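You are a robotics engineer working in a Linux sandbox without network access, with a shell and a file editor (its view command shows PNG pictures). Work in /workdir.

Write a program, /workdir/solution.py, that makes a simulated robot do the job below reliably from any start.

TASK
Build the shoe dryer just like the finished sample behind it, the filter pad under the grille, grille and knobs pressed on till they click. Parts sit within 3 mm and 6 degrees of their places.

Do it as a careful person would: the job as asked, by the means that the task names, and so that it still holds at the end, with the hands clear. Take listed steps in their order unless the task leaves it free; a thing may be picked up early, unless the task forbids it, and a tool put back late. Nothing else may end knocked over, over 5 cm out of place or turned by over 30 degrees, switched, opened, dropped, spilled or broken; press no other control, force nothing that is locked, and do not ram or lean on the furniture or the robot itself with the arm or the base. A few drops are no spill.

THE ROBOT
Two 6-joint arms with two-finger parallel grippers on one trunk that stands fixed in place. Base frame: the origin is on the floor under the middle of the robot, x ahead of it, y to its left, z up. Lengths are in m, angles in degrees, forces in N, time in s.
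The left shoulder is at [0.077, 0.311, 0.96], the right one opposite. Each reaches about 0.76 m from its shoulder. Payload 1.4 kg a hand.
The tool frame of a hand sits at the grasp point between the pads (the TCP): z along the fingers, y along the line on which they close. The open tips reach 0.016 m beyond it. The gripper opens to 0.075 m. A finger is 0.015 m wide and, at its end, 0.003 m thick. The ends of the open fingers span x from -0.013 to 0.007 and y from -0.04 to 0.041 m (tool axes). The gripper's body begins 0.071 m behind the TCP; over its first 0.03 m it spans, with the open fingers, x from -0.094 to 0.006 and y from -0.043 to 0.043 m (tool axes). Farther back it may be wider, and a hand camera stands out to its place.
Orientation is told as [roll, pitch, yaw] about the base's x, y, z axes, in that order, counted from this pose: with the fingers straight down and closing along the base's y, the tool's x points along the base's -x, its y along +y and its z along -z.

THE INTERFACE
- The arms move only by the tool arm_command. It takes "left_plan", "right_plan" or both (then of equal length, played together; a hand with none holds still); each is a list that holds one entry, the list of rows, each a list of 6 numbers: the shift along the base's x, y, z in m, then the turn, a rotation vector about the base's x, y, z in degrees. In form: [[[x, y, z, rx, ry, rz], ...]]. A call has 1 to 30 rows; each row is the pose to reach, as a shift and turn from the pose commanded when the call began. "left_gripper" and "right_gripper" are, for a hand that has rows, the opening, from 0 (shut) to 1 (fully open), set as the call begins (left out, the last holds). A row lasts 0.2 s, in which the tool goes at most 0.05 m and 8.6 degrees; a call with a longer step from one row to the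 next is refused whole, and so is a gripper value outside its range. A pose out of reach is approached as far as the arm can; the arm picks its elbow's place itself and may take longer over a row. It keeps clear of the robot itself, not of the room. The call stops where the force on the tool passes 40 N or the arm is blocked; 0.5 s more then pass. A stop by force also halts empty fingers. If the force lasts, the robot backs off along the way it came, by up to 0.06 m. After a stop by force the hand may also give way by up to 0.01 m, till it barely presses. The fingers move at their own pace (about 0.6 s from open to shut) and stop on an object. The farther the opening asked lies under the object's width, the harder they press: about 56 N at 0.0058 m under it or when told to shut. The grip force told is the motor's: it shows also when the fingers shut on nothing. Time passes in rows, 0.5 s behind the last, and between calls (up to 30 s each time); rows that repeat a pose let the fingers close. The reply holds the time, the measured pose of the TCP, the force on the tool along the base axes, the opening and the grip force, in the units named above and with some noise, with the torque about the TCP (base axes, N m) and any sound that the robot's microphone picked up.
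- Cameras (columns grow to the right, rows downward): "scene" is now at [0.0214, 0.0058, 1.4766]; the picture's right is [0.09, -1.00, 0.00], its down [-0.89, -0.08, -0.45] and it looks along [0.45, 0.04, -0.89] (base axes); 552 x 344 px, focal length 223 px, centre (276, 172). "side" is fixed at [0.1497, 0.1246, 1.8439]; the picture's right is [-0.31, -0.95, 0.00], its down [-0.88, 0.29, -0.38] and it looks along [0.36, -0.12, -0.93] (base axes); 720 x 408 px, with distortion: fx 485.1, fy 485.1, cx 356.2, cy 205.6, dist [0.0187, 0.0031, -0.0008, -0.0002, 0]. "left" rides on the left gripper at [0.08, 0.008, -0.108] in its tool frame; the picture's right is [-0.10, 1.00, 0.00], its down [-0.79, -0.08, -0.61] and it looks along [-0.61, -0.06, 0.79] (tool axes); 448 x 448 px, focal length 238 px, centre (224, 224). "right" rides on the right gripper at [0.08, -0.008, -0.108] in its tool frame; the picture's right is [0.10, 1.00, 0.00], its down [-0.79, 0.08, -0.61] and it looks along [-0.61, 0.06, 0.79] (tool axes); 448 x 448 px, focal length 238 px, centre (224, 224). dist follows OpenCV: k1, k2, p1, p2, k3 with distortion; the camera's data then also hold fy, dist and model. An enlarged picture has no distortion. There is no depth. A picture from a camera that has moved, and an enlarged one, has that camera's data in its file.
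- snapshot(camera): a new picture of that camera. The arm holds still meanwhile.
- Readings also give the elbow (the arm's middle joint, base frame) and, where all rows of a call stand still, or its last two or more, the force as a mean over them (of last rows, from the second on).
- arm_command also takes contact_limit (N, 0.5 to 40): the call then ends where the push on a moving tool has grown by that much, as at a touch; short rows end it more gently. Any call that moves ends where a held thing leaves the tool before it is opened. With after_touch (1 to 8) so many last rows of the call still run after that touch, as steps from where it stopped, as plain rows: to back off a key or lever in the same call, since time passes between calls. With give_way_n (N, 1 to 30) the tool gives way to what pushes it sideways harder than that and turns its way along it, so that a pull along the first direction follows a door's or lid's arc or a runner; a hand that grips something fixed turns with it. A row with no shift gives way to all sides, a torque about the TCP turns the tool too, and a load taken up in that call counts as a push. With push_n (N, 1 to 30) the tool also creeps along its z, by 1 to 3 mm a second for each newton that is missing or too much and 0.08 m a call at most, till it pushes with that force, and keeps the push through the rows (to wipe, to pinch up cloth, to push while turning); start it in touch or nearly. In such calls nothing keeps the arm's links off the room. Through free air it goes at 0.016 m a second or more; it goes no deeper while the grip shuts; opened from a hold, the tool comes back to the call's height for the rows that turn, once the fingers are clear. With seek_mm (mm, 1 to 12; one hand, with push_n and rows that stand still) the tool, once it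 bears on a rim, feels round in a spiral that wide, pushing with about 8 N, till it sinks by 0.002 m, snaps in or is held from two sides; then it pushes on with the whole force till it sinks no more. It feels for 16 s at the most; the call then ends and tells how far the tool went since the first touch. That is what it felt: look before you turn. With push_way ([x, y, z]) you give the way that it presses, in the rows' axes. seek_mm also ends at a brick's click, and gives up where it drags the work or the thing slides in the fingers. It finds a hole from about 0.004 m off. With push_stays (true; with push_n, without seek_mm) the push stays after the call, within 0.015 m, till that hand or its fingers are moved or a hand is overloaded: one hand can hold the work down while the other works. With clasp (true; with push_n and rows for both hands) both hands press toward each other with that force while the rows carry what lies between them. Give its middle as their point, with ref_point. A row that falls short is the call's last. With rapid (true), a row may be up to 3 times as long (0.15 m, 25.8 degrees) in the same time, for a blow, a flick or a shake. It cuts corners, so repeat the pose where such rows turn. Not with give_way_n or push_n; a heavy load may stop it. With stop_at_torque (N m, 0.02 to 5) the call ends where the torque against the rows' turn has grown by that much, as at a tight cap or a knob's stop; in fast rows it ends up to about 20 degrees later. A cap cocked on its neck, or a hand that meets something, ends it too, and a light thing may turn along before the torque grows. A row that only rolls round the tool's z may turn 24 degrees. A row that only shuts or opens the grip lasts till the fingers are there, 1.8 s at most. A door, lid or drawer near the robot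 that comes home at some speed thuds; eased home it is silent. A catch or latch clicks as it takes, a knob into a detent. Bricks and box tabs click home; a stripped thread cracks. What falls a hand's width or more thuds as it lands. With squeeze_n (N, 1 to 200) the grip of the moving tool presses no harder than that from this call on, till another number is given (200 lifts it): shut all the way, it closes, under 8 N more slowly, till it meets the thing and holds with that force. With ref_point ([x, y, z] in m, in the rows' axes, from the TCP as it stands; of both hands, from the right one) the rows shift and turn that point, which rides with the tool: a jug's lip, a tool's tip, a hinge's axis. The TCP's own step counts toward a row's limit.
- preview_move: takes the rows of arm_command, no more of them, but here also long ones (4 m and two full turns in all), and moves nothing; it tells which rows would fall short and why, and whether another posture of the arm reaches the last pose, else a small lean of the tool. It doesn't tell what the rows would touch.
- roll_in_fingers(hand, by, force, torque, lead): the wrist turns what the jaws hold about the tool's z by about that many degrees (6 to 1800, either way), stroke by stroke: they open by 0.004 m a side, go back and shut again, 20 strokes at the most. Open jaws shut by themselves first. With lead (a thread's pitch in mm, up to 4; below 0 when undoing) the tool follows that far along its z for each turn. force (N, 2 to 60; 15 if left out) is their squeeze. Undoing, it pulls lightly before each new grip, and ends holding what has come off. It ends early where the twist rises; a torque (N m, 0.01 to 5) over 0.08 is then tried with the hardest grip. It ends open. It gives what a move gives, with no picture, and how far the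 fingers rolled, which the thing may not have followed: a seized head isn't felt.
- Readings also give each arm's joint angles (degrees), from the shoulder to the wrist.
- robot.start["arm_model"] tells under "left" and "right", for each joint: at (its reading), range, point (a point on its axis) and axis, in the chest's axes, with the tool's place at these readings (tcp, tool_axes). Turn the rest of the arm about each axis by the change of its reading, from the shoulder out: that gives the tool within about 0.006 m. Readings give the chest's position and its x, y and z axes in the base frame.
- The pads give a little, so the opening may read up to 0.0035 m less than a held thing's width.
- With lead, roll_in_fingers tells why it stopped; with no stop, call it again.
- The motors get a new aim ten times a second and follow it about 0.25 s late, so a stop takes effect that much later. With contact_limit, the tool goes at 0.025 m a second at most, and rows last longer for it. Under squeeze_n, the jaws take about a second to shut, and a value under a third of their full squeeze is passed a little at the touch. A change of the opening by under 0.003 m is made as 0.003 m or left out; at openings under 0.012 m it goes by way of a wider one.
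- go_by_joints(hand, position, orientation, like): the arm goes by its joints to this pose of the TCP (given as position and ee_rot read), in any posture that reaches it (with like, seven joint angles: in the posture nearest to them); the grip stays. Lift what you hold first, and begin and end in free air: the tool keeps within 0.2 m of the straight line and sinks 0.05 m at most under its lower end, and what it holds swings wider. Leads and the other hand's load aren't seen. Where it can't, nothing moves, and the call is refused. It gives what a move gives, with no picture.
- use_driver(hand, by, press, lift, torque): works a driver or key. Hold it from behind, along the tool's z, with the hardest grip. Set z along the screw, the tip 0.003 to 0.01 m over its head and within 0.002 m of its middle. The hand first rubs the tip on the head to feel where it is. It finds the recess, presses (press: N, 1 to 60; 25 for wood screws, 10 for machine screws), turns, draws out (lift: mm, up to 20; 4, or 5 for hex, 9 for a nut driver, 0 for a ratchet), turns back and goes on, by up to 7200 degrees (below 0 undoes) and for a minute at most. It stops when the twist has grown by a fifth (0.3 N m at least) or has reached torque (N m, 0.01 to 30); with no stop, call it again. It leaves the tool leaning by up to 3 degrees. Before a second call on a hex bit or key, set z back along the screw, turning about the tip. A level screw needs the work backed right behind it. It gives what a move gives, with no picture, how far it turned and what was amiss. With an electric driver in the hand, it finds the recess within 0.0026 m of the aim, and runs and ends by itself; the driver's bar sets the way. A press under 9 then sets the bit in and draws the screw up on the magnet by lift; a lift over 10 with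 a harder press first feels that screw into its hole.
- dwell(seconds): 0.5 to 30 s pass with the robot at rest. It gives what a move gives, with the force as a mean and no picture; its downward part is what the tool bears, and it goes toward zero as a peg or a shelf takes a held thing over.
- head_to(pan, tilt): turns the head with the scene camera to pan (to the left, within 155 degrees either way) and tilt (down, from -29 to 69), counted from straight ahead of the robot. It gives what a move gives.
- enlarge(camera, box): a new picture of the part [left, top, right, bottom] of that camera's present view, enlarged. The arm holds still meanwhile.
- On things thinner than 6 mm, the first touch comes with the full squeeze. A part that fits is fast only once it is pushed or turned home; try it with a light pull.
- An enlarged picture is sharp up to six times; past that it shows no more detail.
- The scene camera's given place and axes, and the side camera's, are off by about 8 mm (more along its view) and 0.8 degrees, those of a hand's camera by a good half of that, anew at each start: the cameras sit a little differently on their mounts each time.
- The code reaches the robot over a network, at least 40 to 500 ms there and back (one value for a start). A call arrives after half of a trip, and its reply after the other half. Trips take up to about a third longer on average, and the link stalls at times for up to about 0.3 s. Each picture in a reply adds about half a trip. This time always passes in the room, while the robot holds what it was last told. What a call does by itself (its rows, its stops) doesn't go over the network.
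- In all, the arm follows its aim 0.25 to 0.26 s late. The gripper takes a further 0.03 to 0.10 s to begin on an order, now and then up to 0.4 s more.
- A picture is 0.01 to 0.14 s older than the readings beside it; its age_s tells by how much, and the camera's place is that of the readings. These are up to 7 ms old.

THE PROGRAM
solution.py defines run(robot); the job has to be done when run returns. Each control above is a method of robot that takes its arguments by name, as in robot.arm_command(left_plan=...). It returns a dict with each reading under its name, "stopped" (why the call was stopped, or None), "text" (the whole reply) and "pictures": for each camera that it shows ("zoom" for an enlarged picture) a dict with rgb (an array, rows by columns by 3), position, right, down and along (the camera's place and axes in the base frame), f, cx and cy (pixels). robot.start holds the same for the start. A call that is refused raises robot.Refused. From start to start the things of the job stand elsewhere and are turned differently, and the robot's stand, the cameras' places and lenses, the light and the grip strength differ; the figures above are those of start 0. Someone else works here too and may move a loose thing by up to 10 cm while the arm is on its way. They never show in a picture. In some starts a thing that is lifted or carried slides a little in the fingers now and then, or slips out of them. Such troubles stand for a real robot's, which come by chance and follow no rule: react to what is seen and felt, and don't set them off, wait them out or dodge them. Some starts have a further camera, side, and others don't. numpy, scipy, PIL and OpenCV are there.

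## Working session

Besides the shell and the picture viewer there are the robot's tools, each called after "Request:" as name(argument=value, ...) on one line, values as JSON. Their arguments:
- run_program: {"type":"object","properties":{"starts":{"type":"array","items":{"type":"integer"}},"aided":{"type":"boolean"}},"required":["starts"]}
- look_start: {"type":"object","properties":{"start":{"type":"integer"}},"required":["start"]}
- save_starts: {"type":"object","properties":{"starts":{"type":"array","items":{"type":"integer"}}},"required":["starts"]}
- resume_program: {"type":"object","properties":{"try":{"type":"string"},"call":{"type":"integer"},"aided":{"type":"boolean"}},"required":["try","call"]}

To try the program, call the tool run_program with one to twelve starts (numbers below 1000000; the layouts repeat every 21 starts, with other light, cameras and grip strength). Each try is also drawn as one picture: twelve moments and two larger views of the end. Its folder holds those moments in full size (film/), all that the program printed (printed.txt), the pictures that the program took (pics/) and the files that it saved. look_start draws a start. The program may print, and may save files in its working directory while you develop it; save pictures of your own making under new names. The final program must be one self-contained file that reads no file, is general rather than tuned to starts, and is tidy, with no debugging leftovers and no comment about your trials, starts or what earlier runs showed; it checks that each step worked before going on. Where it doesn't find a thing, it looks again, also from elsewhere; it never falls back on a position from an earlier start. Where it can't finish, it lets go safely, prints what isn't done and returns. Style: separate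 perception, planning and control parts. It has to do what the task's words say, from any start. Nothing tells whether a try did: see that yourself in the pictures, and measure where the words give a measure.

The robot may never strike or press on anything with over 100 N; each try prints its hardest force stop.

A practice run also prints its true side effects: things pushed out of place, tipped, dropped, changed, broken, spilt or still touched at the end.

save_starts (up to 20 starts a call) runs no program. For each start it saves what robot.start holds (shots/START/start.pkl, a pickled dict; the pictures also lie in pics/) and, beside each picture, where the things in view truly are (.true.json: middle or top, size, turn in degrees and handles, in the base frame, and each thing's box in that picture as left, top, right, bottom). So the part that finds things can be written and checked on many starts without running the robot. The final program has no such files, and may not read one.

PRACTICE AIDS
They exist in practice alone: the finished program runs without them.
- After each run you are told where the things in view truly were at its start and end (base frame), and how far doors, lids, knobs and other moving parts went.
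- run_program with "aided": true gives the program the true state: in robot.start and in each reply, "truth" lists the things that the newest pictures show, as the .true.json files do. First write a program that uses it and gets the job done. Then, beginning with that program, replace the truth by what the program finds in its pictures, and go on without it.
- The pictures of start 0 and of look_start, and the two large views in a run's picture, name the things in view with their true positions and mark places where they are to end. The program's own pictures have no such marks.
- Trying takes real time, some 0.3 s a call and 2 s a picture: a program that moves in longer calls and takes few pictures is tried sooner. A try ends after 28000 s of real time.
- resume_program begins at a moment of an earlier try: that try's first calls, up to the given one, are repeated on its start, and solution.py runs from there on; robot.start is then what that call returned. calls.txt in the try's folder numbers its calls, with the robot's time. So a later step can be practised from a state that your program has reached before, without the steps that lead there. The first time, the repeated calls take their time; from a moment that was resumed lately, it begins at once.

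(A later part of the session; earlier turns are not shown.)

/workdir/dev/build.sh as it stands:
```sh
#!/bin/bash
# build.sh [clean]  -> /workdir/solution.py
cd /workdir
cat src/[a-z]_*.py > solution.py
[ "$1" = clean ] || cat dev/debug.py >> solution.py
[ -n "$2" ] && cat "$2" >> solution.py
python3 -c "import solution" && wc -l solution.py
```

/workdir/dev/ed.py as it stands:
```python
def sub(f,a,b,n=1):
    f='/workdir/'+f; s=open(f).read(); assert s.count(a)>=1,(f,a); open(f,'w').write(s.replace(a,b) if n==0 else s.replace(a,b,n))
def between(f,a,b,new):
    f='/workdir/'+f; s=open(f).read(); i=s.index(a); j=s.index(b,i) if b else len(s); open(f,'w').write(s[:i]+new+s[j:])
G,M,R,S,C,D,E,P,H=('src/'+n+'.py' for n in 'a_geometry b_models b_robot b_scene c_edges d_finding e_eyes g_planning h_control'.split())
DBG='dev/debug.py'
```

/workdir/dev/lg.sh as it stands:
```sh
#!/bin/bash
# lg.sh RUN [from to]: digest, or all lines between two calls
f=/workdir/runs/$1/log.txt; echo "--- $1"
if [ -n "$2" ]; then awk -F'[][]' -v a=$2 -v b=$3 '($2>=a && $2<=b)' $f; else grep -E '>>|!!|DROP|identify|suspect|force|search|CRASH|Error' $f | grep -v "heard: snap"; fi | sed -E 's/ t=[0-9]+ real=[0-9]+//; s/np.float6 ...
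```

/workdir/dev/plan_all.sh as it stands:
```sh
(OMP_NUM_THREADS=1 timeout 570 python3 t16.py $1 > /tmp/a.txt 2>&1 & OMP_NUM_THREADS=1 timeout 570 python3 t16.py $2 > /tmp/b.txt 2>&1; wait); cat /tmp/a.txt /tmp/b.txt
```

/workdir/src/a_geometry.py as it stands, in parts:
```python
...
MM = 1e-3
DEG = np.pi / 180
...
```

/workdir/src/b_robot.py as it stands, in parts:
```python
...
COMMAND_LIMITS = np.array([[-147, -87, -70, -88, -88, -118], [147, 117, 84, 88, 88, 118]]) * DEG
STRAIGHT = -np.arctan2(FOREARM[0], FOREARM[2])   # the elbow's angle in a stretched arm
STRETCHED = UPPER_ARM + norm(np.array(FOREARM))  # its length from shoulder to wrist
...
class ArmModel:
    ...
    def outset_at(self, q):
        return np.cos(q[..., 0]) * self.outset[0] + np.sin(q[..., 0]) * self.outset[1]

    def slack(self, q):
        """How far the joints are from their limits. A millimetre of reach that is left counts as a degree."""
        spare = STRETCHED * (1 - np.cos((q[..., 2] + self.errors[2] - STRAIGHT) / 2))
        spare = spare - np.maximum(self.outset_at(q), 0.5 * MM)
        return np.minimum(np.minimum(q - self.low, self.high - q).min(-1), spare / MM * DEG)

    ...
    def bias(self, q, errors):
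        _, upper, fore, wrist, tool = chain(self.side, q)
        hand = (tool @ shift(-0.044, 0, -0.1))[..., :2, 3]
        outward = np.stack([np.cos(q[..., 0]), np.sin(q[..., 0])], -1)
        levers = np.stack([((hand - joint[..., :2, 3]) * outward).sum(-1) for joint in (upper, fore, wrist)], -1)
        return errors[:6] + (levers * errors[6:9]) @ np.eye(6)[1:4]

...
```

```bash
cd /workdir/dev && cat > e1.py <<'E'
from ed import *
between(R,'    def slack(self, q):','    def bias(self','''    def slack(self, q):
        """How far the joints are from their limits. A millimetre of reach that is left counts as a degree.

        An outset, either way, costs that much reach: beyond it the true arm no longer follows the readings.
        """
        spare = STRETCHED * (1 - np.cos((q[..., 2] + self.errors[2] - STRAIGHT) / 2))
        spare = spare - np.maximum(abs(self.outset_at(q)), 0.5 * MM)
        return np.minimum(np.minimum(q - self.low, self.high - q).min(-1), spare / MM * DEG)

    def within_reach(self, q):
        """Joint angles that the arm can be sent to. An elbow that is too straight is bent without turning the hand."""
        outset = self.outset_at(q)
        least_bend = 2 * np.arccos(1 - np.maximum(outset - 3 * MM, abs(outset) / 2) / STRETCHED)
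        least = np.maximum(STRAIGHT + least_bend - self.errors[2], COMMAND_LIMITS[0, 2])
        excess = np.maximum(least - q[..., 2], 0)
        return np.clip(q + excess[..., None] * [0, -0.49, 1, -0.51, 0, 0], *COMMAND_LIMITS)

''')
E
python3 e1.py; ./build.sh; C=-17.5 bash plan_all.sh "0 1 2 3 4 5 6 7 8 9" "10 11 12 13 14 15 16 17 18 19" | sed -E 's/ [a-z]{3}[LR]\*?:[0-3]\.[0-9]\/-?[0-9]+>-?[0-9]+( |$)/ . /g; s/ [a-z]{3}[LR]\*?:[0-3]\.[0-9]\/-?[0-9]+>-?[0-9]+( |$)/ . /g'
```

```text
2694 solution.py
0 13 22s 16 . . . . . . . . . . . . . . . . 
1 13 30s 17 padR*:4.5/20>20 . . . . . . . . . . . . . . . STUCK ['long duct', 'shoe nozzle']
2 13 27s 17 . . . . . . . . . . . . . . . . STUCK ['shoe nozzle']
3 13 35s 17 . . . . cedL*~:5.0/61>61[2] . . . . . . . . . . . . 
4 13 31s 17 . . . . . . shoL*:4.4/55>55 . . mitL*~:2.9/55>55 . . . . . . . 
5 13 23s 19 . . . . . . . . . . . . . . . . . . . 
6 13 34s 17 . . . . . . . . . . . . . . . . . 
7 13 22s 18 padR*:4.3/35>35 . griR*:6.0/15>15 griR:4.0/35>35 . . . . shoR*:4.4/20>20 . . . . . . . . . 
8 13 39s 15 . . . . . . . . . . . . . . . 
9 13 22s 17 . . . . . . . . . mitL*~:4.2/43>43 . . . . . shoR*~:4.9/58>58[3] . 
10 13 38s 20 . . . . . . . . . . . . . . . . . shoR*~:3.2/52>52 . . 
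11 13 25s 18 . . . . cedR*~:7.4/61>61[4] . . . . . . mitR*:6.0/45>45[5] . . . . . . 
12 13 23s 19 . griL:6.0/50>50 . . . . . . . . mitL*~:4.0/61>61[6] . . . . . . . . 
13 13 22s 16 . . . . . . . . . . . . . . . . 
14 13 18s 18 . griL:4.3/35>35 . . . . . . . shoL*~:4.3/70>70[6] . . . . . . . STUCK ['shoe nozzle']
15 13 34s 15 . . . . . . . . . . . . . . . 
16 13 32s 15 . . . . . . . . . . . . . . . 
17 13 39s 16 . . . . . . . . . . . . . . . . 
18 13 39s 18 . . . . . . . . . . . . . . . . . . 
19 13 23s 14 . . . . . . . . . . . . . . 
```

```bash
cd /workdir && W=175 dev/lg.sh 039_start66 590 720; W=175 dev/lg.sh 039_start68 120 175; W=175 dev/lg.sh 039_start71 90 160
```

```text
--- 039_start66
[590] seat 0.66/0.66 [-1.4 1.2 32.3 0.2 0.1 0.1] dhold [0. -0.1 0. 0.] e[2.7 2.2 -6.9] t4
[595] seat 0.65/0.65 [-1.8 -1.6 17.1 0.1 0. -0.4] dhold [0. 0. -0. -0.] e[2.6 1.8 -7.] t4
[599] lower 17.1 25:9.8/8,2N 37:11.0/13,0N 49:12.2/16,2N 17:9.0/2,2N False [1.2 2.7]
[603] seat 0.66/0.66 [-3.6 -1.4 31.9 0.2 0.1 -0.2] dhold [0. 0.1 -0. 0.1] e[2.9 2.2 -7.2] t4
[607] seat 0.64/0.64 [1.1 -0.1 19.9 0.3 -0.4 -0.5] dhold [-0.1 -0.1 0.1 -0.] e[2.5 1.9 -6.3] t4
[611] seat 0.61/0.64 [1.2 -0.2 18.7 -0.1 -0.4 -0.2] dhold [0. 0.1 -0. 0.] e[3.3 1. -6.4] t4
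[615] lower 18.7 28:11.9/6,1N 40:13.0/13,1N 52:14.4/16,0N 20:11.2/2,4N False [1.9 1.6]
[619] seat 0.66/0.66 [0.5 0.7 32.7 0.1 0. 0.3] dhold [0. -0. -0. 0.] e[2. 2.2 -6.4] t4
[624] seat 0.62/0.62 [-1.4 -1.3 17.3 0.2 0.1 -0.2] dhold [-0. -0. 0. -0.] e[2.3 1.5 -6.9] t4
[629] lower 17.3 25:10.2/7,1N 37:11.3/11,1N 49:12.5/15,2N 61:13.7/19,3N 18:14.7/0,2N False [-0.7 1.1]
[633] seat 0.67/0.67 [-1.3 -0.1 33.4 0.4 -0.1 -0.] dhold [0. 0. -0. 0.] e[2.2 2.7 -6.8] t4
[642] seat 0.66/0.66 [-0.8 0.7 16.9 0.1 -0.2 -0.6] dhold [0. -0. -0. -0.] e[1.9 1.9 -6.2] t4
[647] lower 16.9 24:9.5/7,2N 36:10.9/11,1N 48:12.2/15,2N 60:13.3/18,3N 17:8.9/0,2N False [0.1 1.7]
[651] seat 0.67/0.67 [-2.6 1.7 33.8 0.2 0. 0.1] dhold [-0. 0.1 0. 0.1] e[2.8 2.4 -6.3] t4
[659] seat 0.64/0.64 [0.4 -1.7 17. -0. -0.2 -0.3] dhold [0. -0. -0. -0.1] e[2. 2.4 -6.1] t4
[664] lower 17.0 24:9.5/8,1N 36:10.7/12,1N 48:12.0/16,1N 60:13.1/20,3N 17:12.3/-1,5N False [-1.2 -0.8]
[665] >> Setback: the shoe nozzle doesn't go home.
[667] hold 0.73/0.73 [-0.2 -0.1 0.2 -0. -0. 0.1] w 0.033
[669] hold 0.75/0.91 [0.7 -0. -6.6 -0.2 4.2 -0.2] w 0.033
[681] == shoe nozzle left seat cost 1.2 w 34 tilt 35>35 from [380.7 253.9 733.8] to [416.4 503.3 883.8]
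[685] look 0.94 moved [-0.5 1.1 1.6 -0.4 0.4 0.2] e[1. 0.5 1.5] t0 tool err 
[688] look 0.84 moved [0.2 -0.2 0.3 0.2 0.1 0.4] e[1.3 0.2 1.8] t0 tool err [0. 0.6 1.1 0.2 0.3 0.2]
[691] hold 0.87 [-0.3 -0. -0.4 -0.1 0.1 0.1] w 0.0333
[695] seat 0.80 [0.7 -0.9 47. -0.4 -0.5 -0.1] dhold [-0.5 -0. 0.5 -0.] e[2. 0.8 -1.2] t1
[700] seat 0.80 [-1.9 -0.7 17.6 0. -0.3 -0.6] dhold [0.2 0. -0.2 0.1] e[0.9 0.5 -0.6] t0
[706] seat 0.76 [-0.9 0.7 19.1 0. 0.1 0.2] dhold [-0.1 -0. 0. -0.1] e[1.2 0.7 0.] t0
[711] seat 0.75 [-0.7 0.1 18.4 0.6 0. 0.7] dhold [0.3 0. -0.4 0.1] e[-0.2 1. 0.2] t0
[713] lower 18.4 27:18.4/5,0N 24:18.2/2,1N True [2.6 3.2]
[718] left 0.81 [0.4 0.3 -0.1 -0.2 -0. 0.] dhold False e[0.1 0.1 -0.2] t0
--- 039_start68
[123] seat 0.72/0.62 [1.1 1.3 5.7 -0.3 0.2 -0.3] dhold [-0.1 -0. 0.1 -0.] e[0.4 4.3 -0.4] t0
[131] seat 0.70/0.56 [0.4 -1.9 8.8 0.2 0.1 -0.] dhold [0.1 -0. -0.2 0.1] e[0.7 0. 0.7] t0
[142] !! [] stopped in row 5 (right hand): the arm was blocked; the commanded pose is now the measured one
[142] >> Setback: the right arm was stopped (stopped in row 5 (right hand): the arm was blocked; the commanded pose is now the measured one).
[143] lower 8.8 20:7.4/4,2N 31:7.6/7,1N 43:8.3/9,2N 54:9.2/12,6N 66:10.0/14,7N 77:9.8/18,6N 89:10.3/19,8N 101:11.0/21,10N 112:11.3/25,11N 123:11.6/28,13N 15:7.6/2,2N False [8.
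[147] seat 0.55/0.51 [-3.4 -3.4 4.4 -1.4 0.8 0.3] dhold [1. -0. 0.1 -0.] e[0.9 2.7 -1.7] t4
[155] seat 0.53/0.70 [0.2 -3.2 10.3 -1.9 0.5 0.2] dhold [-1.1 0. -0.5 2.3] e[0.5 0. 0.2] t2
[160] seat 0.68/0.55 [0.4 -1.4 5.7 0.1 0.6 -0.] dhold [-0.1 -0.1 0.2 0.] e[0.7 0.6 0.6] t0
[166] !! ['heard: snap'] None
[168] lower 5.7 13:4.3/4,0N 25:4.9/6,4N 36:5.3/8,8N 47:6.0/11,6N 58:6.8/14,11N 70:7.3/18,13N 13:5.4/4,2N 10:5.6/1,0N True [-1. 2.6]
[173] left 0.81 [0. 0. 0.3 0.3 -0.1 0.] dhold False e[0.3 -0. 0.2] t0
--- 039_start71
[94] == filter grille right seat cost 1.6 w 44 tilt 5>5 from [345.9 -100.3 741.9] to [436.8 -185.1 791.9]
[97] look 0.16 moved [13.8 22.2 0.1 0. 0. 9.8] e[-29.2 -25.9 -0.1] t0 tool err 
[97] >> Setback: the filter grille isn't where it was.
[106] search: missing 1 found [('filter grille', [358.0, 367.0, 742.0], (1.0))] still []
[109] identify filter grille 0.34 at [296.6 319.2 809.2] tilt 117 e[-97.3 370.6 61.2] t0 10s
[110] == heat knob right seat cost 1.3 w 28 tilt 0>0 from [350.7 -15.1 741.9] to [435.3 -303.1 792.9]
[114] look 0.85 moved [-1.9 2.5 1.8 0.3 0.1 -0.] e[-1.9 2.4 1.8] t0 tool err 
[117] look 0.86 moved [-0.6 -0.5 0.3 0.2 -0. -0.1] e[-2.5 1.8 2.1] t0 tool err [-0.7 0.3 0.5 0.3 0.1 0.1]
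[120] hold 0.91 [0. -0. -0.2 -0.1 0.1 0.] w 0.0261
[124] seat 0.89 [-0.5 1.6 39.3 -0. 0.4 0.4] dhold [-0.1 0. -0.1 0.1] e[0.9 0.6 -0.7] t0
[130] seat 0.86 [0.3 -0.3 16.3 -0. -0.2 0.2] dhold [-0.1 0. 0.1 -0.1] e[0.6 0.7 -0.7] t0
[137] !! ['heard: snap'] None
[139] lower 16.3 25:16.4/7,1N 31:17.0/9,2N 37:17.6/9,3N 43:18.4/13,3N 49:18.9/15,3N 54:19.4/19,2N 60:20.9/21,2N 25:17.2/4,1N 23:17.2/5,1N True [-0.2 0.5]
[144] left 0.79 [-0. 0.5 -0.4 -0.3 0.2 -0.] dhold False e[0.3 0.5 -0.4] t0
[151] search: missing 1 found [('filter grille', [389.0, -53.0, 742.0], (1.0))] still []
[154] identify filter grille 0.92 at [386.9 -51.1 751.6] tilt 1 e[-2.4 1.4 3.7] t0 2s
[155] == filter grille right seat cost 1.6 w 44 tilt -1>0 from [386.8 -51.1 745.7] to [436.8 -185.1 791.9]
[158] look 0.85 moved [1. 1. -2.3 -0.1 -0.1 -0.1] e[-1.3 2.3 1.5] t0 tool err 
```

```bash
cd /workdir && ls && wc -l src/*.py && cat src/b_robot.py
```

```text
dev
log.txt
pics
runs
shots
solution.py
src
start0
v
   144 src/a_geometry.py
   270 src/b_models.py
   225 src/b_robot.py
    96 src/b_scene.py
   220 src/c_edges.py
   384 src/d_finding.py
   310 src/e_eyes.py
   391 src/g_planning.py
   501 src/h_control.py
  2541 total
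SIDES = {"left": 1, "right": -1}
UPPER_ARM, FOREARM, WRIST, HAND = 0.264, (0.245, 0, 0.06), 0.074, (0.044, 0, 0.1663)
TOOL_DOWN = rot(1, np.pi)
STIFFNESS = np.array([75, 75, 75, 14, 10, 10])   # of the joints, in N m per radian
COMMAND_LIMITS = np.array([[-147, -87, -70, -88, -88, -118], [147, 117, 84, 88, 88, 118]]) * DEG
STRAIGHT = -np.arctan2(FOREARM[0], FOREARM[2])   # the elbow's angle in a stretched arm
STRETCHED = UPPER_ARM + norm(np.array(FOREARM))  # its length from shoulder to wrist


def shoulder_of(side):
    return shift(0.06, 0.3 * side, 0.96)


def chain(side, q):
    """Frames of the shoulder, upper arm, forearm, wrist and tool for joint angles along q's last axis."""
    q = np.moveaxis(q, -1, 0)
    shoulder = shoulder_of(side) @ rot(2, q[0]) @ shift(x=0.02)
    upper = shoulder @ rot(1, q[1])
    fore = upper @ shift(z=UPPER_ARM) @ rot(1, q[2])
    wrist = fore @ shift(*FOREARM) @ rot(1, q[3])
    return shoulder, upper, fore, wrist, wrist @ shift(x=WRIST) @ rot(2, q[4]) @ rot(0, q[5]) @ rot(1, np.pi / 2) @ shift(*HAND)


def solve(side, T):
    """Joint angles for tool poses. Out of reach, the arm points toward them, nearly stretched."""
    flange = inv(shoulder_of(side)) @ T @ inv(shift(*HAND)) @ rot(1, -np.pi / 2)
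    x, y, z = np.moveaxis(flange[..., :3, 3], -1, 0)
    swing = np.arctan2(y, x)
    M = rot(2, -swing) @ flange
    pitch = (np.arctan2(-M[..., 2, 0], M[..., 0, 0]) + np.pi / 2) % (2 * np.pi) - np.pi / 2
    out, up = np.hypot(x, y) - 0.02 - WRIST * np.cos(pitch), z + WRIST * np.sin(pitch)
    fore = norm(np.array(FOREARM))
    stretch = (out ** 2 + up ** 2 - UPPER_ARM ** 2 - fore ** 2) / (2 * UPPER_ARM * fore)
    bend = np.arccos(np.clip(stretch, -1, np.cos(5 * DEG)))
    lean = np.arctan2(out, up) - np.arctan2(fore * np.sin(bend), UPPER_ARM + fore * np.cos(bend))
    elbow = bend + STRAIGHT
    yaw, roll = np.arcsin(np.clip(M[..., 1, 0], -1, 1)), np.arctan2(-M[..., 1, 2], M[..., 1, 1])
    return np.stack([swing, lean, elbow, pitch - lean - elbow, yaw, roll], -1)


def pressing(side, q, sideways):
    """By how much to command the joints beyond q for each newton with which the fingers are to press downward.

    A command that goes straight down also pushes along a slanting hand, which may slide the work over the table.
    That share of the push is held to `sideways`.
    """
    pinches = (chain(side, q + 1e-5 * np.eye(7, 6))[-1] @ shift(z=PINCH))[:, :3, 3]
    J = (pinches[:6] - pinches[6]).T / 1e-5
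    force = np.linalg.solve(J / STIFFNESS @ J.T, UP)
    force /= -force[2]
    force[:2] /= max(norm(force[:2]) / sideways, 1)
    return force @ J / STIFFNESS


def finger_shape(side):
    """A finger in the tool's frame, with its inner face at y = 0."""
    tip, kink, root, foot = (rect(6 - back, thick, z, (6 + back) / 2, side * thick / 2)
                             for back, thick, z in ((-6, 3, 14), (-26, 8.5, -12), (-47, 18, -40), (-94, 28, -62)))
    return Shape(sharp=[np.vstack([tip, kink]), np.vstack([kink, root]), np.vstack([root, foot])])


FINGERS = {side: finger_shape(side) for side in (-1, 1)}
PALM = Shape(sharp=[cuboid(100, 90, -104, -62, -44), cylinder(33, -200, -104, -44, sides=12)])
CAMERA_ARM = Shape(sharp=[cuboid(90, 20, -132, -114, 35), cuboid(30, 44, -136, -110, 92)])
LINKS = [Shape(sharp=[cuboid(110, 110, -75, 40, -10)]),
         Shape(sharp=[cuboid(70, 84, -30, 290)]),
         Shape(sharp=[cuboid(130, 100, -40, 95, 25), cuboid(200, 70, 25, 95, 180)]),
         Shape(sharp=[cuboid(140, 70, -35, 95, 38)])]
TRUNK = Shape(sharp=[cuboid(270, 880, 840, 895, 25), cuboid(90, 90, 895, 1400, -20)])

# For collision checks, the hand as spheres (x, y, z, radius). A finger's y counts from its inner face.
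FINGER_SPHERES = MM * np.array([(x, r, z, r) for z, r, xs in (
    (13.5, 1.5, (-5, 5)), (5, 2.5, (-10, 3.5)), (-3, 3.5, (-17, -7, 2)), (-13, 4.5, (-24, -12, 1)),
    (-25, 6.5, (-30, -16, -2)), (-39, 9, (-40, -22, -4)), (-57, 13, (-84, -58, -32, -8))) for x in xs])
HAND_SPHERES = MM * np.array([(x, y, -84, 24) for x in (-72, -44, -16) for y in (-22, 22)]
                             + [(-44, 0, z, 36) for z in (-120, -150, -180)]
                             + [(x, 0, -122, 15) for x in (10, 35, 60)] + [(89, y, -116, 21) for y in (-8, 8)])
LENS = MM * np.array([80, 0, -108])
FOREARM_SPHERES = MM * np.array([(x, 0, 60, 42) for x in (85, 125, 165, 205, 245)])
WRIST_SPHERES = MM * np.array([(37, 0, 0, 40), (74, 0, 55, 45)])


def hand_spheres(opening):
    """The hand's spheres in the tool's frame, for an opening or an array of them."""
    finger = FINGER_SPHERES + np.multiply.outer(opening, [0, 0.5, 0, 0])[..., None, :]
    body = np.broadcast_to(HAND_SPHERES, finger.shape[:-2] + HAND_SPHERES.shape)
    return np.concatenate([finger, finger * [1, -1, 1, 1], body], -2)


def carried(T, spheres):
    centres = apply(T, spheres[..., :3])
    return np.concatenate([centres, np.broadcast_to(spheres[..., 3:], centres.shape[:-1] + (1,))], -1)


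def hand_things(tool, opening):
    return [(FINGERS[side], tool @ shift(y=side * opening / 2)) for side in FINGERS] + [(PALM, tool)]


def fingertips(opening):
    tips = [solid + [0, side * opening / 2, 0] for side in FINGERS for solid in FINGERS[side].solids[:2]]
    return Shape(smooth=np.array(tips) / MM)


class ArmModel:
    """Where an arm truly is for given readings. Its errors are learnt from its camera's views."""

    # Errors: the six joints' zeros, the sag of three joints per metre of lever, the arm's root, the camera's mount.
    PRIOR = np.r_[np.array([1.5, 2, 2, 3, 3, 3, 1.5, 1.5, 1.5]) * DEG, spread(15, [0.3, 0.3, 1]), spread([4, 4, 7], 0.5)]
    UNEXPLAINED = spread(0.7, 0.2)
    TCP_DOUBT = np.array([0.3, 0.5, 1.5]) * MM

    def __init__(self, side, lens, ahead):
        self.side, self.lens = side, lens
        self.errors, self.covariance = np.zeros(len(self.PRIOR)), np.diag(self.PRIOR ** 2)
        self.sightings, self.tcps = [], []
        self.outset = np.zeros(2)   # by how much the true wrist lies farther out than the joints' errors explain
        self.face(ahead)

    def face(self, ahead):
        """Keeps the arm on the side of the work, since the room behind the robot is unknown."""
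        self.ahead = ahead
        self.low = np.array([max(ahead / DEG - 105, -145), -45, -69, -88, -88, -118]) * DEG
        self.high = np.array([min(ahead / DEG + 105, 145), 116, 80, 88, 88, 118]) * DEG

    @property
    def drift(self):
        """How far a hand that hangs straight ahead is off its reading. Mostly, that is the error of the world frame."""
        q = np.array([0, 30, -10, 70, 0, 0]) * DEG
        return (self.tool(q) - chain(self.side, q)[-1])[:2, 3]

    def outset_at(self, q):
        return np.cos(q[..., 0]) * self.outset[0] + np.sin(q[..., 0]) * self.outset[1]

    def slack(self, q):
        """How far the joints are from their limits. A millimetre of reach that is left counts as a degree.

        An outset, either way, costs that much reach: beyond it the true arm no longer follows the readings.
        """
        spare = STRETCHED * (1 - np.cos((q[..., 2] + self.errors[2] - STRAIGHT) / 2))
        spare = spare - np.maximum(abs(self.outset_at(q)), 0.5 * MM)
        return np.minimum(np.minimum(q - self.low, self.high - q).min(-1), spare / MM * DEG)

    def within_reach(self, q):
        """Joint angles that the arm can be sent to. An elbow that is too straight is bent without turning the hand."""
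        outset = self.outset_at(q)
        least_bend = 2 * np.arccos(1 - np.maximum(outset - 3 * MM, abs(outset) / 2) / STRETCHED)
        least = np.maximum(STRAIGHT + least_bend - self.errors[2], COMMAND_LIMITS[0, 2])
        excess = np.maximum(least - q[..., 2], 0)
        return np.clip(q + excess[..., None] * [0, -0.49, 1, -0.51, 0, 0], *COMMAND_LIMITS)

    def bias(self, q, errors):
        _, upper, fore, wrist, tool = chain(self.side, q)
        hand = (tool @ shift(-0.044, 0, -0.1))[..., :2, 3]
        outward = np.stack([np.cos(q[..., 0]), np.sin(q[..., 0])], -1)
        levers = np.stack([((hand - joint[..., :2, 3]) * outward).sum(-1) for joint in (upper, fore, wrist)], -1)
        return errors[:6] + (levers * errors[6:9]) @ np.eye(6)[1:4]

    def root(self, errors):
        return shoulder_of(self.side) @ twist(errors[9:15]) @ inv(shoulder_of(self.side))

    def frames(self, q, errors=None):
        errors = self.errors if errors is None else errors
        return [self.root(errors) @ frame for frame in chain(self.side, q + self.bias(q, errors))]

    def tool(self, q):
        return self.frames(q)[-1]

    def camera(self, q, errors=None):
        errors = self.errors if errors is None else errors
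        return self.frames(q, errors)[-1] @ self.lens @ twist(errors[15:])

    @property
    def mount(self):
        """The camera's pose in the tool's frame."""
        return self.lens @ twist(self.errors[15:])

    def joints_at(self, camera):
        return self.joints(camera @ inv(self.mount))

    def joints(self, T):
        """The readings at which the tool truly has these poses. Out of reach, they lie beyond the limits."""
        true = solve(self.side, inv(self.root(self.errors)) @ T)
        return true - self.bias(true - self.errors[:6], self.errors)

    def things(self, q, opening):
        frames = self.frames(q)
        return hand_things(frames[-1], opening) + list(zip(LINKS, frames))

    def link_spheres(self, q):
        _, _, fore, wrist, _ = self.frames(q)
        return np.concatenate([carried(fore, FOREARM_SPHERES), carried(wrist, WRIST_SPHERES)], -2)

    def doubt(self, q, T):
        """Covariance, in its own frame, of where a thing at T will appear to the camera."""
        seen = inv(self.camera(q)) @ T
        steps = np.eye(len(self.errors)) * 1e-5
        J = np.array([untwist(inv(T) @ self.camera(q, self.errors + step) @ seen) for step in steps]).T / 1e-5
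        return J @ self.covariance @ J.T + np.diag(self.UNEXPLAINED ** 2)

    def learn(self, q, base, seen, information):
        """Takes in that the base, standing at `base`, had the pose `seen` in the camera's frame."""
        covariance = inv(information + np.eye(6)) + np.diag(self.UNEXPLAINED ** 2)
        self.sightings.append((q, inv(base), seen, np.linalg.cholesky(inv(covariance)).T))
        self.refit()

    def learn_tcp(self, seen):
        """Takes in where the TCP lies in the camera's frame."""
        self.tcps.append(seen)
        self.refit()

    def refit(self):
        qs, into_base, seens, weights = map(np.array, zip(*self.sightings))

        def misfit(scaled):
            errors = scaled * self.PRIOR
            off = into_base @ self.camera(qs, errors) @ seens
            off = np.c_[off[:, :3, 3], Rotation.from_matrix(off[:, :3, :3]).as_rotvec()]
            tcp = np.reshape(self.tcps, (-1, 3)) - inv(self.lens @ twist(errors[15:]))[:3, 3]
            return np.r_[np.einsum("nij,nj->ni", weights, off).ravel(), (tcp / self.TCP_DOUBT).ravel(), scaled]

        result = least_squares(misfit, self.errors / self.PRIOR, loss="soft_l1", f_scale=2.5)
        self.errors = result.x * self.PRIOR
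        self.covariance = inv(result.jac.T @ result.jac) * np.outer(self.PRIOR, self.PRIOR)
```

```bash
cd /workdir && cat src/g_planning.py && cat dev/plan_all.sh && ls dev
```

```text
# ======================================================================================================
# Planning
# ======================================================================================================

PICK_GAP, RELEASE_GAP = 0.010, 0.004   # between each open finger and the part
LIFT = 0.03                            # height over the rim or the table from which a part is lowered
TIGHT, ROOMY = 0.005, 0.016            # clearances that are just enough, and comfortable
MOVE_COST = 1.0
MOST_MOVES, MOST_FAILURES = 70, 10   # in all, and for each kind of part


class Obstacles:
    """Boxes round (shape, pose, trust) triples. A well known thing may be approached closer by its trust."""

    def __init__(self, things):
        self.boxes = [(T @ shift(*(solid.min(0) + solid.max(0)) / 2), np.ptp(solid, axis=0) / 2, trust)
                      for shape, T, trust in things for solid in shape.solids]

    @classmethod
    def of(cls, scene, without=(), more=(), seated=()):
        loose = scene.loose
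        parts = [(part.kind.shape, part.T, 0 if part in loose else 0.003) for part in scene.parts if part not in without]
        parts += [(shape, T, 0.003) for shape, T in seated] + [(shape, T, 0) for shape, T in scene.sample]
        rough = [(shape, T, -0.01) for shape, T in [(TRUNK, np.eye(4)), *more]]
        return cls([(TABLE, scene.base, 0.004), (BASE, scene.base, 0.004), *parts, *rough])

    def gaps(self, spheres, far=0.06):
        """Clearance from each box (columns) of each set of spheres (rows), up to `far`."""
        middles = spheres[..., :3].mean(1)
        extents = (norm(spheres[..., :3] - middles[:, None]) + spheres[..., 3]).max(1)
        gaps = np.full((len(spheres), len(self.boxes)), far)
        for k, (T, half, trust) in enumerate(self.boxes):
            into = inv(T)
            near = np.flatnonzero(norm(np.maximum(abs(apply(into, middles)) - half, 0)) < extents + far)
            beyond = abs(apply(into, spheres[near, :, :3].reshape(-1, 3))) - half
            distance = norm(np.maximum(beyond, 0)) + np.minimum(beyond.max(1), 0)
            gaps[near, k] = np.minimum((distance.reshape(spheres[near].shape[:2]) - spheres[near, :, 3]).min(1) + trust, far)
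        return gaps


def opening_for(width, gap):
    return np.minimum(width + 2 * gap, FULL_OPENING)


def approach_of(tool):
    """The direction in which the tool comes to a part: halfway between downward and along the fingers."""
    return unit(tool[..., :3, 2] - UP)


def backed_off(kind, T, tool):
    """The tool, withdrawn from a part at T until the fingers are well clear of it."""
    way = -approach_of(tool)
    corners = apply(T, kind.shape.corners) - (tool @ shift(z=PINCH))[..., None, :3, 3]
    length = (corners * way[..., None, :]).sum(-1).max(-1) + 0.03
    out = tool.copy()
    out[..., :3, 3] += way * length[..., None]
    return out


def grasp_costs(kind, places, models, obstacles, grasps, seating=False, useful=True):
    """How awkward it is for each arm to take or leave a part with each grasp: an array (place, arm, grasp)."""
    grasps, widths, own = grasps
    costs = np.full((len(places), len(models), len(grasps)), np.inf)
    hands = hand_spheres(opening_for(widths, RELEASE_GAP if seating else PICK_GAP))
    palms = Obstacles([(kind.shape, np.eye(4), 0.003)]).gaps(carried(grasps, hand_spheres(widths + 0.03)), ROOMY)

    # First what depends on the part's stance alone: the fingers point downward and stay above its foot.
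    stances, stance = np.unique(places[:, 2, :3].round(4), axis=0, return_inverse=True)
    spheres, ups = carried(grasps, hands), np.einsum("si,gij->sgj", stances, grasps[:, :3, :3])
    feet = (stances @ kind.shape.points.T).min(1, keepdims=True)
    above = np.array([(spheres[..., :3] @ up - spheres[..., 3]).min(1) for up in stances]) > feet - 0.012
    handy = above & (ups[..., 2] < -np.cos(76 * DEG)) & (abs(ups[..., 1]) < 0.6) & (palms.min(1) > TIGHT) & useful
    p, g = np.nonzero(handy[stance.ravel()])
    tools = (shift(z=kind.drop * seating) @ places)[p] @ grasps[g]
    keep = np.max([model.slack(model.joints(tools)) for model in models], axis=0) > DEG
    p, g, tools = p[keep], g[keep], tools[keep]

    gaps = obstacles.gaps(carried(tools, hands[g]), ROOMY)
    keep = gaps.min(1) > TIGHT
    p, g, tools, gaps = p[keep], g[keep], tools[keep], gaps[keep]
    lift = LIFT + (kind.entry - kind.drop) * seating
    press = 0.05 if kind.clicks and seating else 0.005
    keys = np.stack([tools, shift(z=lift) @ tools, backed_off(kind, places[p], tools), shift(z=-press) @ tools])
    slack = np.array([model.slack(model.joints(keys)).min(0) for model in models])
    for T in (keys[1], keys[2], (keys[0] + keys[2]) / 2):
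        gaps = np.minimum(gaps, obstacles.gaps(carried(T, hands[g]), ROOMY))
    gaps = np.c_[gaps, palms[g]]
    crowding = ((1 - gaps / ROOMY) ** 2).sum(1) * 1.5
    tilt = np.arccos(-keys[0, :, 2, 2].clip(-1, 1))
    cost = crowding + (0.5 if seating else 0.2) * (tilt / (55 * DEG)) ** 3 + own[g] / 2
    sights = np.linspace(apply(keys[2], LENS[None]), (keys[0] @ shift(z=PINCH))[:, None, :3, 3], 10, axis=1)[:, :8, 0]
    cost += 1 - obstacles.gaps(np.dstack([sights, np.zeros(sights.shape[:2])]), 0.01).min(1).clip(0) / 0.01
    if seating and kind.clicks:
        cost += (tilt / (46 * DEG)) ** 6
    for k, model in enumerate(models):
        fits = np.flatnonzero((slack[k] > DEG) & (gaps.min(1) > TIGHT))
        fits = fits[obstacles.gaps(model.link_spheres(model.joints(keys[0, fits])), ROOMY).min(1) > 2 * TIGHT]
        cramp = sum(np.maximum(1 - slack[k, fits] / (wanted * DEG), 0) ** 2 for wanted in (20, 10))
        costs[p[fits], k, g[fits]] = cost[fits] + cramp
    return costs


def table_spots(scene):
    """Places on the table among those of the loose parts, since nothing else is known of the table's extent."""
    feet = apply(inv(scene.base), np.array([middle_of(part.kind.shape, part.T) for part in scene.parts]))
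    hull = ConvexHull(np.vstack([feet[:, :2], rect(0.5, 0.3, 0)[:, :2]])).equations
    grid = np.mgrid[-0.6:0.6:0.02, -0.3:0.3:0.02].reshape(2, -1).T
    behind = (grid[:, 1] > -0.02) & (abs(grid[:, 0]) < 0.2 + grid[:, 1])
    grid = grid[((grid @ hull[:, :2].T + hull[:, 2]).max(1) < 0.005) & ~behind]
    return apply(scene.base, np.c_[grid, np.full(len(grid), -BASE_HEIGHT * MM)])


def stages(scene, part, stances, avoid, most, turns):
    """Poses at free spots of the table where a part can be left for the time being."""
    spots = scene.spots if avoid is None else scene.spots[norm((scene.spots - avoid)[:, :2]) > 0.17]
    heights = np.array([shift(z=z) for z in (0.02, 0.07, 0.12)])
    room = Obstacles.of(scene, [part]).gaps(carried(heights, np.c_[spots, np.zeros(len(spots))]).swapaxes(0, 1), 0.12)
    room = room[:, 1:].min(1) - norm(part.kind.shape.high - part.kind.shape.middle) * 0.7
    chosen = []
    while len(chosen) < most and room.max(initial=0) > 0.025:
        chosen.append(spots[room.argmax()])
        room[norm(spots - chosen[-1]) < 0.07] = 0
    poses = [shift(*spot) @ turn @ stance for spot in chosen for turn in rot(2, turns * DEG) for stance in stances]
    return np.reshape(poses, (-1, 4, 4))


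def halts_for(scene, part, avoid):
    """Stages for a part on its way. One that has fallen may need some at which it is only half set up."""
    kind = part.kind
    if kind.is_upright(part.T):
        return stages(scene, part, kind.rests[:1], avoid, 16, np.arange(0, 360 / kind.turns, 15))
    now = kind.uprightness(part.T)
    rests = [rest for rest in kind.rests if kind.uprightness(rest) > now + 0.3 or rest is kind.rests[0]]
    return stages(scene, part, [*rests, kind.rest_like(part.T)], avoid, 6, np.arange(0, 360, 24))


@dataclass
class Move:
    """One arm takes a part and leaves it at `place`, which is in its seat or, without one, on the table."""
    cost: float
    part: Part = None
    arm: int = 0
    grasp: np.ndarray = None
    width: float = 0.0
    place: np.ndarray = None
    seat: Seat = None
    skewed: bool = False


def reluctance(scene, kind, tools):
    """Extra cost of tool poses like those of moves that have failed."""
    cost = np.zeros(tools.shape[:-2])
    for failed in (T for other, *ends in scene.failures if other is kind for T in ends):
        as_slanted = tools[..., 2, :3] @ failed[2, :3] > np.cos(4 * DEG)
        alike = np.einsum("...ij,ij", tools[..., :3, :3], failed[:3, :3]) > 1 + 2 * np.cos(18 * DEG)
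        cost += 0.15 * as_slanted + 0.5 * alike * (norm(tools[..., :3, 3] - failed[:3, 3]) < 0.015)
    return cost


def pick_costs(scene, models, part, obstacles, grasps):
    costs = grasp_costs(part.kind, part.T[None], models, obstacles, grasps)[0]
    return costs + reluctance(scene, part.kind, part.T @ grasps[0])


def is_remote(scene, models, part):
    """Tells whether a part is much easier to take with a far grasp than with a proper one."""
    obstacles = Obstacles.of(scene, [part])
    proper = pick_costs(scene, models, part, obstacles, part.kind.grasps).min()
    return proper > MOVE_COST and proper > pick_costs(scene, models, part, obstacles, part.kind.far_grasps).min() + MOVE_COST


def first_move(scene, models, part, seat, ignoring=(), avoid=None, skewed=False):
    """The first move of the cheapest series that takes a part to a seat or, without one, to a free spot."""
    kind, obstacles = part.kind, Obstacles.of(scene, [part, *ignoring])
    grasps = kind.far_grasps if skewed else kind.grasps
    start = pick_costs(scene, models, part, obstacles, grasps) + MOVE_COST
    places, to_go = np.empty((0, 4, 4)), np.empty((0,) + start.shape)
    if seat:
        places = scene.base @ seat.place @ kind.twins
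        to_go = grasp_costs(kind, places, models, obstacles, grasps, seating=True)
        to_go += reluctance(scene, kind, places[:, None] @ grasps[0])[:, None]
    if not np.isfinite(start).any() or (seat and not np.isfinite(to_go).any()):
        return Move(np.inf)
    seated = len(places)
    if not seat or (start + to_go).min() > start.min() + to_go.min() + MOVE_COST:
        halts, useful = halts_for(scene, part, avoid), np.isfinite(np.r_[start[None], to_go]).any((0, 1))
        if not kind.is_upright(part.T):
            useful = np.arange(len(useful)) % 2 == 0
        onward = halting = grasp_costs(kind, halts, models, obstacles, grasps, useful=useful)
        if seat:
            onward = np.full_like(halting, np.inf)
            for _ in range(3):
                held = np.concatenate([to_go, onward]).min(0)
                onward = halting + MOVE_COST + (halting + held).min((1, 2), keepdims=True)
        places, to_go = np.concatenate([places, halts]), np.concatenate([to_go, onward])
    total = start + to_go
    if not np.isfinite(total).any():
        return Move(np.inf)
    p, arm, g = np.unravel_index(total.argmin(), total.shape)
    return Move(total.min(), part, arm, grasps[0][g], grasps[1][g], places[p], seat if p < seated else None, skewed)


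def clearing_move(scene, models, part, seat=None, depth=2):
    """A move that takes something out of the way of a part's move."""
    def helps(removed):
        return first_move(scene, models, part, seat, ignoring=removed).part is not None

    for spot in [part.T[:3, 3]] + ([(scene.base @ seat.place)[:3, 3]] if seat else []):
        near = sorted((other for other in scene.loose if other is not part and norm(other.T[:3, 3] - spot) < 0.22),
                      key=lambda other: norm(other.T[:3, 3] - spot))
        if not (near and helps(near)):
            continue
        for other in near:
            rest = [thing for thing in near if thing is not other]
            near = rest if helps(rest) else near
        for other in near:
            move = first_move(scene, models, other, None, avoid=spot)
            if not move.part and depth > 1:
                move = clearing_move(scene, models, other, depth=depth - 1)
            if move.part:
                return move
    return Move(np.inf)


def rescue_move(scene, models, move):
    """A move that fetches a part which the given move would wall in."""
    now = Obstacles.of(scene, scene.loose)
    then = Obstacles.of(scene, scene.loose, seated=[(move.part.kind.shape, move.place)])
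    for part in scene.loose:
        if part is not move.part and norm(part.T[:3, 3] - move.place[:3, 3]) < 0.3:
            before, after = (grasp_costs(part.kind, part.T[None], models, obstacles, part.kind.grasps).min()
                             for obstacles in (now, then))
            if after > before + 0.6:
                rescue = first_move(scene, models, part, None)
                rescue = rescue if rescue.part else clearing_move(scene, models, part)
                if rescue.part:
                    return rescue
    return Move(np.inf)


def next_move(scene, models):
    """The next move: seats are filled in their order, as far as the parts are known and can be got at."""
    for seat in scene.seats:
        parts = [part for part in scene.loose if part.kind is seat.kind and seat.ready]
        parts = parts if scene.failed(seat.kind) < MOST_FAILURES else []
        moves = (first_move(scene, models, part, seat) for part in parts)
        move = min(moves, key=lambda move: move.cost, default=Move(np.inf))
        for part in parts:
            move = move if move.part else clearing_move(scene, models, part, seat)
            if move.part in (None, part) and is_remote(scene, models, part):
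                fetch = first_move(scene, models, part, None, skewed=True)
                move = fetch if fetch.part else move
        if move.seat:
            rescue = rescue_move(scene, models, move)
            return rescue if rescue.part else move
        if move.part:
            return move
    return None


def parked(model, outward=75, lean=-5):
    """Joint angles of an arm that is folded up and swung aside."""
    return np.array([np.clip(model.ahead / DEG + model.side * outward, -140, 140), lean, -5 - lean, 80, 0, 0]) * DEG


def hidden_by_arm(model, q, points, eye):
    things = model.things(q, FULL_OPENING)
    return np.any([hidden(apply(inv(T), points), (inv(T) @ eye)[:3, 3], shape) for shape, T in things], axis=0)


def out_of_sight(model, points, eye, swings=(75, 95)):
    """The parked pose in which an arm hides the fewest of the points from the eye."""
    poses = [parked(model, outward, lean) for lean in (-5, 15, 30) for outward in swings]
    return min(poses, key=lambda q: hidden_by_arm(model, q, points, eye).sum())


def viewpoints(model, target, obstacles, most):
    """Joint angles, as varied as can be, from which the hand's camera sees a point from a safe distance."""
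    x, y = target[:2] - shoulder_of(model.side)[:2, 3]
    for distances in ((0.24, 0.3), (0.38, 0.46)):
        cameras = [shift(*target) @ rot(2, np.arctan2(y, x) + around * DEG) @ rot(1, np.pi - slant * DEG) @ shift(z=-distance)
                   @ rot(2, (90 + roll) * DEG) @ rot(0, -12 * DEG)
                   for around in range(-60, 61, 20) for slant in (25, 40, 55) for distance in distances for roll in (-35, 0, 35)]
        q = model.joints_at(np.array(cameras))
        q = q[model.slack(q) > 12 * DEG]
        spheres = np.concatenate([carried(model.tool(q), hand_spheres(FULL_OPENING)), model.link_spheres(q)], -2)
        q = q[obstacles.gaps(spheres).min(1) > 0.05]
        if len(q) >= most:
            break
    chosen = [q[norm(q - q.mean(0)).argmin()]] if len(q) else []
    while 0 < len(chosen) < min(most, len(q)):
        chosen.append(q[norm(q[:, None] - chosen).min(1).argmax()])
    return chosen


def levelled(kind, T, level):
    """The nearest pose to T in which a part rests on a level top."""
    T = moved(T, np.r_[0, 0, 0, turn_between(T[:3, :3] @ kind.rest_like(T)[2, :3], UP)])
    return shift(z=level - kind.shape.lowest(T)) @ T


def squared(hold, grasp, skewed):
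    """A part's pose in the tool's frame once the closing fingers have centred it and turned it square to them."""
    if skewed:
        return hold
    pinch = hold @ grasp @ shift(z=PINCH)
    centred = moved(pinch, np.r_[0, -pinch[1, 3], 0, turn_between(pinch[:3, 1], (0, 1, 0))])
    return centred @ inv(pinch) @ hold


def placing_costs(scene, model, kind, hold, width, places, seating=False):
    """How awkward each place is for a part that is held in this way."""
    grasp = (inv(hold)[None], np.array([width]), np.zeros(1))
    return grasp_costs(kind, places, [model], Obstacles.of(scene), grasp, seating).ravel()


def resting_place(scene, model, kind, hold, width, tool):
    """The easiest place on the table to leave a held part: at rest if possible, else just above it in any way."""
    tilts = TOOL_DOWN @ rot(1, np.arange(-40, 61, 20) * DEG) @ hold
    for stances in (kind.rests, kind.stances(tilts[:, 2, :3], 0)):
        for lift in (0, 0.006, 0.012):
            places = shift(z=lift) @ stages(scene, Part(kind, tool @ hold), stances, None, 16, np.arange(0, 360, 15))
            costs = placing_costs(scene, model, kind, hold, width, places)
            costs += norm(places[:, :3, 3] - tool[:3, 3]) + 2 * np.array([not kind.is_upright(T) for T in places])
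            if np.isfinite(costs).any():
                return places[costs.argmin()]
    return None


def lookouts(things, models, point, eye, obstacles):
    """(arm's number, joint angles) for looking at a point, best first: unhindered, and across the eye's view."""
    def merit(option):
        camera = models[option[0]].camera(option[1])[:3, 3]
        spots = point + 0.015 * directions(20)
        covered = [hidden(apply(inv(T), spots), apply(inv(T), camera[None])[0], shape) for shape, T in things]
        across_view = norm(np.cross(unit(camera - point), unit(eye - point)))
        return min(across_view, 0.6) - 2 * np.any(covered, axis=0).mean() - 2 * norm(camera - point)

    options = [(k, q) for k, model in enumerate(models) for q in viewpoints(model, point, obstacles[k], 8)]
    return sorted(options, key=merit, reverse=True)


def laden(kind, hold, opening):
    """Spheres of a hand with a part in it."""
    skin = apply(hold, kind.shape.skin)
    return np.vstack([hand_spheres(opening), np.c_[skin, np.zeros(len(skin))]])


def way_length(model, a, b):
    tools = model.tool(np.linspace(a, b, 5))
    return norm(np.diff(tools[..., :3, 3], axis=0)).sum(0) + 0.1 * abs(a - b).max(-1)


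def route(model, start, goal, body, obstacles, margins=(0.03, 0.018, 0.009, 0.002)):
    """Joint angles to pass through from start to goal. `body` is spheres in the tool's frame."""
    ends = np.array([start, goal])
    raised = [shift(z=up) @ model.tool(ends) @ shift(z=-back) for up in (0, 0.04, 0.09, 0.16) for back in (0, 0.05, 0.11)]
    folded = [[q[0], lean * DEG, elbow * DEG, 50 * DEG, q[4] * keep, q[5] * keep]
              for q in ends for lean, elbow in ((0, 0), (25, -35)) for keep in (0, 1)]
    vias = np.vstack([model.joints(np.concatenate(raised[1:])), folded])
    nodes = np.vstack([ends, vias[model.slack(vias) > 0]])

    def clearance(q):
        spheres = np.concatenate([carried(model.tool(q), body), model.link_spheres(q)], -2)
        return obstacles.gaps(spheres).min(1)

    at_ends, tips = clearance(ends), model.tool(ends)[:, :3, 3]
    if at_ends[1] < -0.002:
        return None
    lengths = way_length(model, *np.broadcast_arrays(nodes[:, None], nodes[None]))
    for margin in margins:
        weights, checked = lengths + 0.02, set()
        while True:
            _, before = dijkstra(weights, indices=0, return_predecessors=True)
            if before[1] < 0:
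                break
            path = [1]
            while path[0] != 0:
                path.insert(0, before[path[0]])
            for a, b in set(zip(path, path[1:])) - checked:
                q = np.linspace(nodes[a], nodes[b], int(lengths[a, b] / 0.008) + 2)
                away = norm(model.tool(q)[:, None, :3, 3] - tips)
                if (clearance(q) < np.minimum(margin, (at_ends - 0.001 + 8 * margin * away).min(1))).any():
                    weights[a, b] = np.inf
                    break
                checked.add((a, b))
            else:
                return nodes[path]
    return None


(OMP_NUM_THREADS=1 timeout 570 python3 t16.py $1 > /tmp/a.txt 2>&1 & OMP_NUM_THREADS=1 timeout 570 python3 t16.py $2 > /tmp/b.txt 2>&1; wait); cat /tmp/a.txt /tmp/b.txt
bases.pkl
build.sh
cams6.pkl
cams6b.pkl
common.py
debug.py
dv.py
e1.py
e2.py
e3.py
e4.py
e5.py
e6.py
e7.py
e8.py
ed.py
far.pkl
im.py
k0.py
k1.py
k2.py
k3.py
layouts.py
lg.sh
lib0.py
lib1.py
m0.py
m1.py
m10.py
m2.py
m3.py
m4.py
m5.py
m6.py
m7.py
m8.py
m9.py
plan_all.sh
rec.py
show.py
stats.py
survey.pkl
t1.py
t10.py
t11.py
t12.py
t13.py
t14.py
t15.py
t16.py
t17.py
t2.py
t20.py
t21.py
t22.py
t23.py
t24.py
t25.py
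t26.py
t27.py
t3.py
t30.py
t31.py
t32.py
t33.py
t34.py
t35.py
t36.py
t37.py
t38.py
t39.py
t4.py
t40.py
t41.py
t42.py
t43.py
t44.py
t45.py
t46.py
t47.py
t48.py
t49.py
t5.py
t50.py
t51.py
t52.py
t53.py
t54.py
t55.py
t56.py
t57.py
t58.py
t59.py
t6.py
t60.py
t61.py
t62.py
t7.py
t8.py
t9.py
views7.pkl
views7b.pkl
vis0.py
wide.py
x1.py
x2.py
x3.py
x4.py
```

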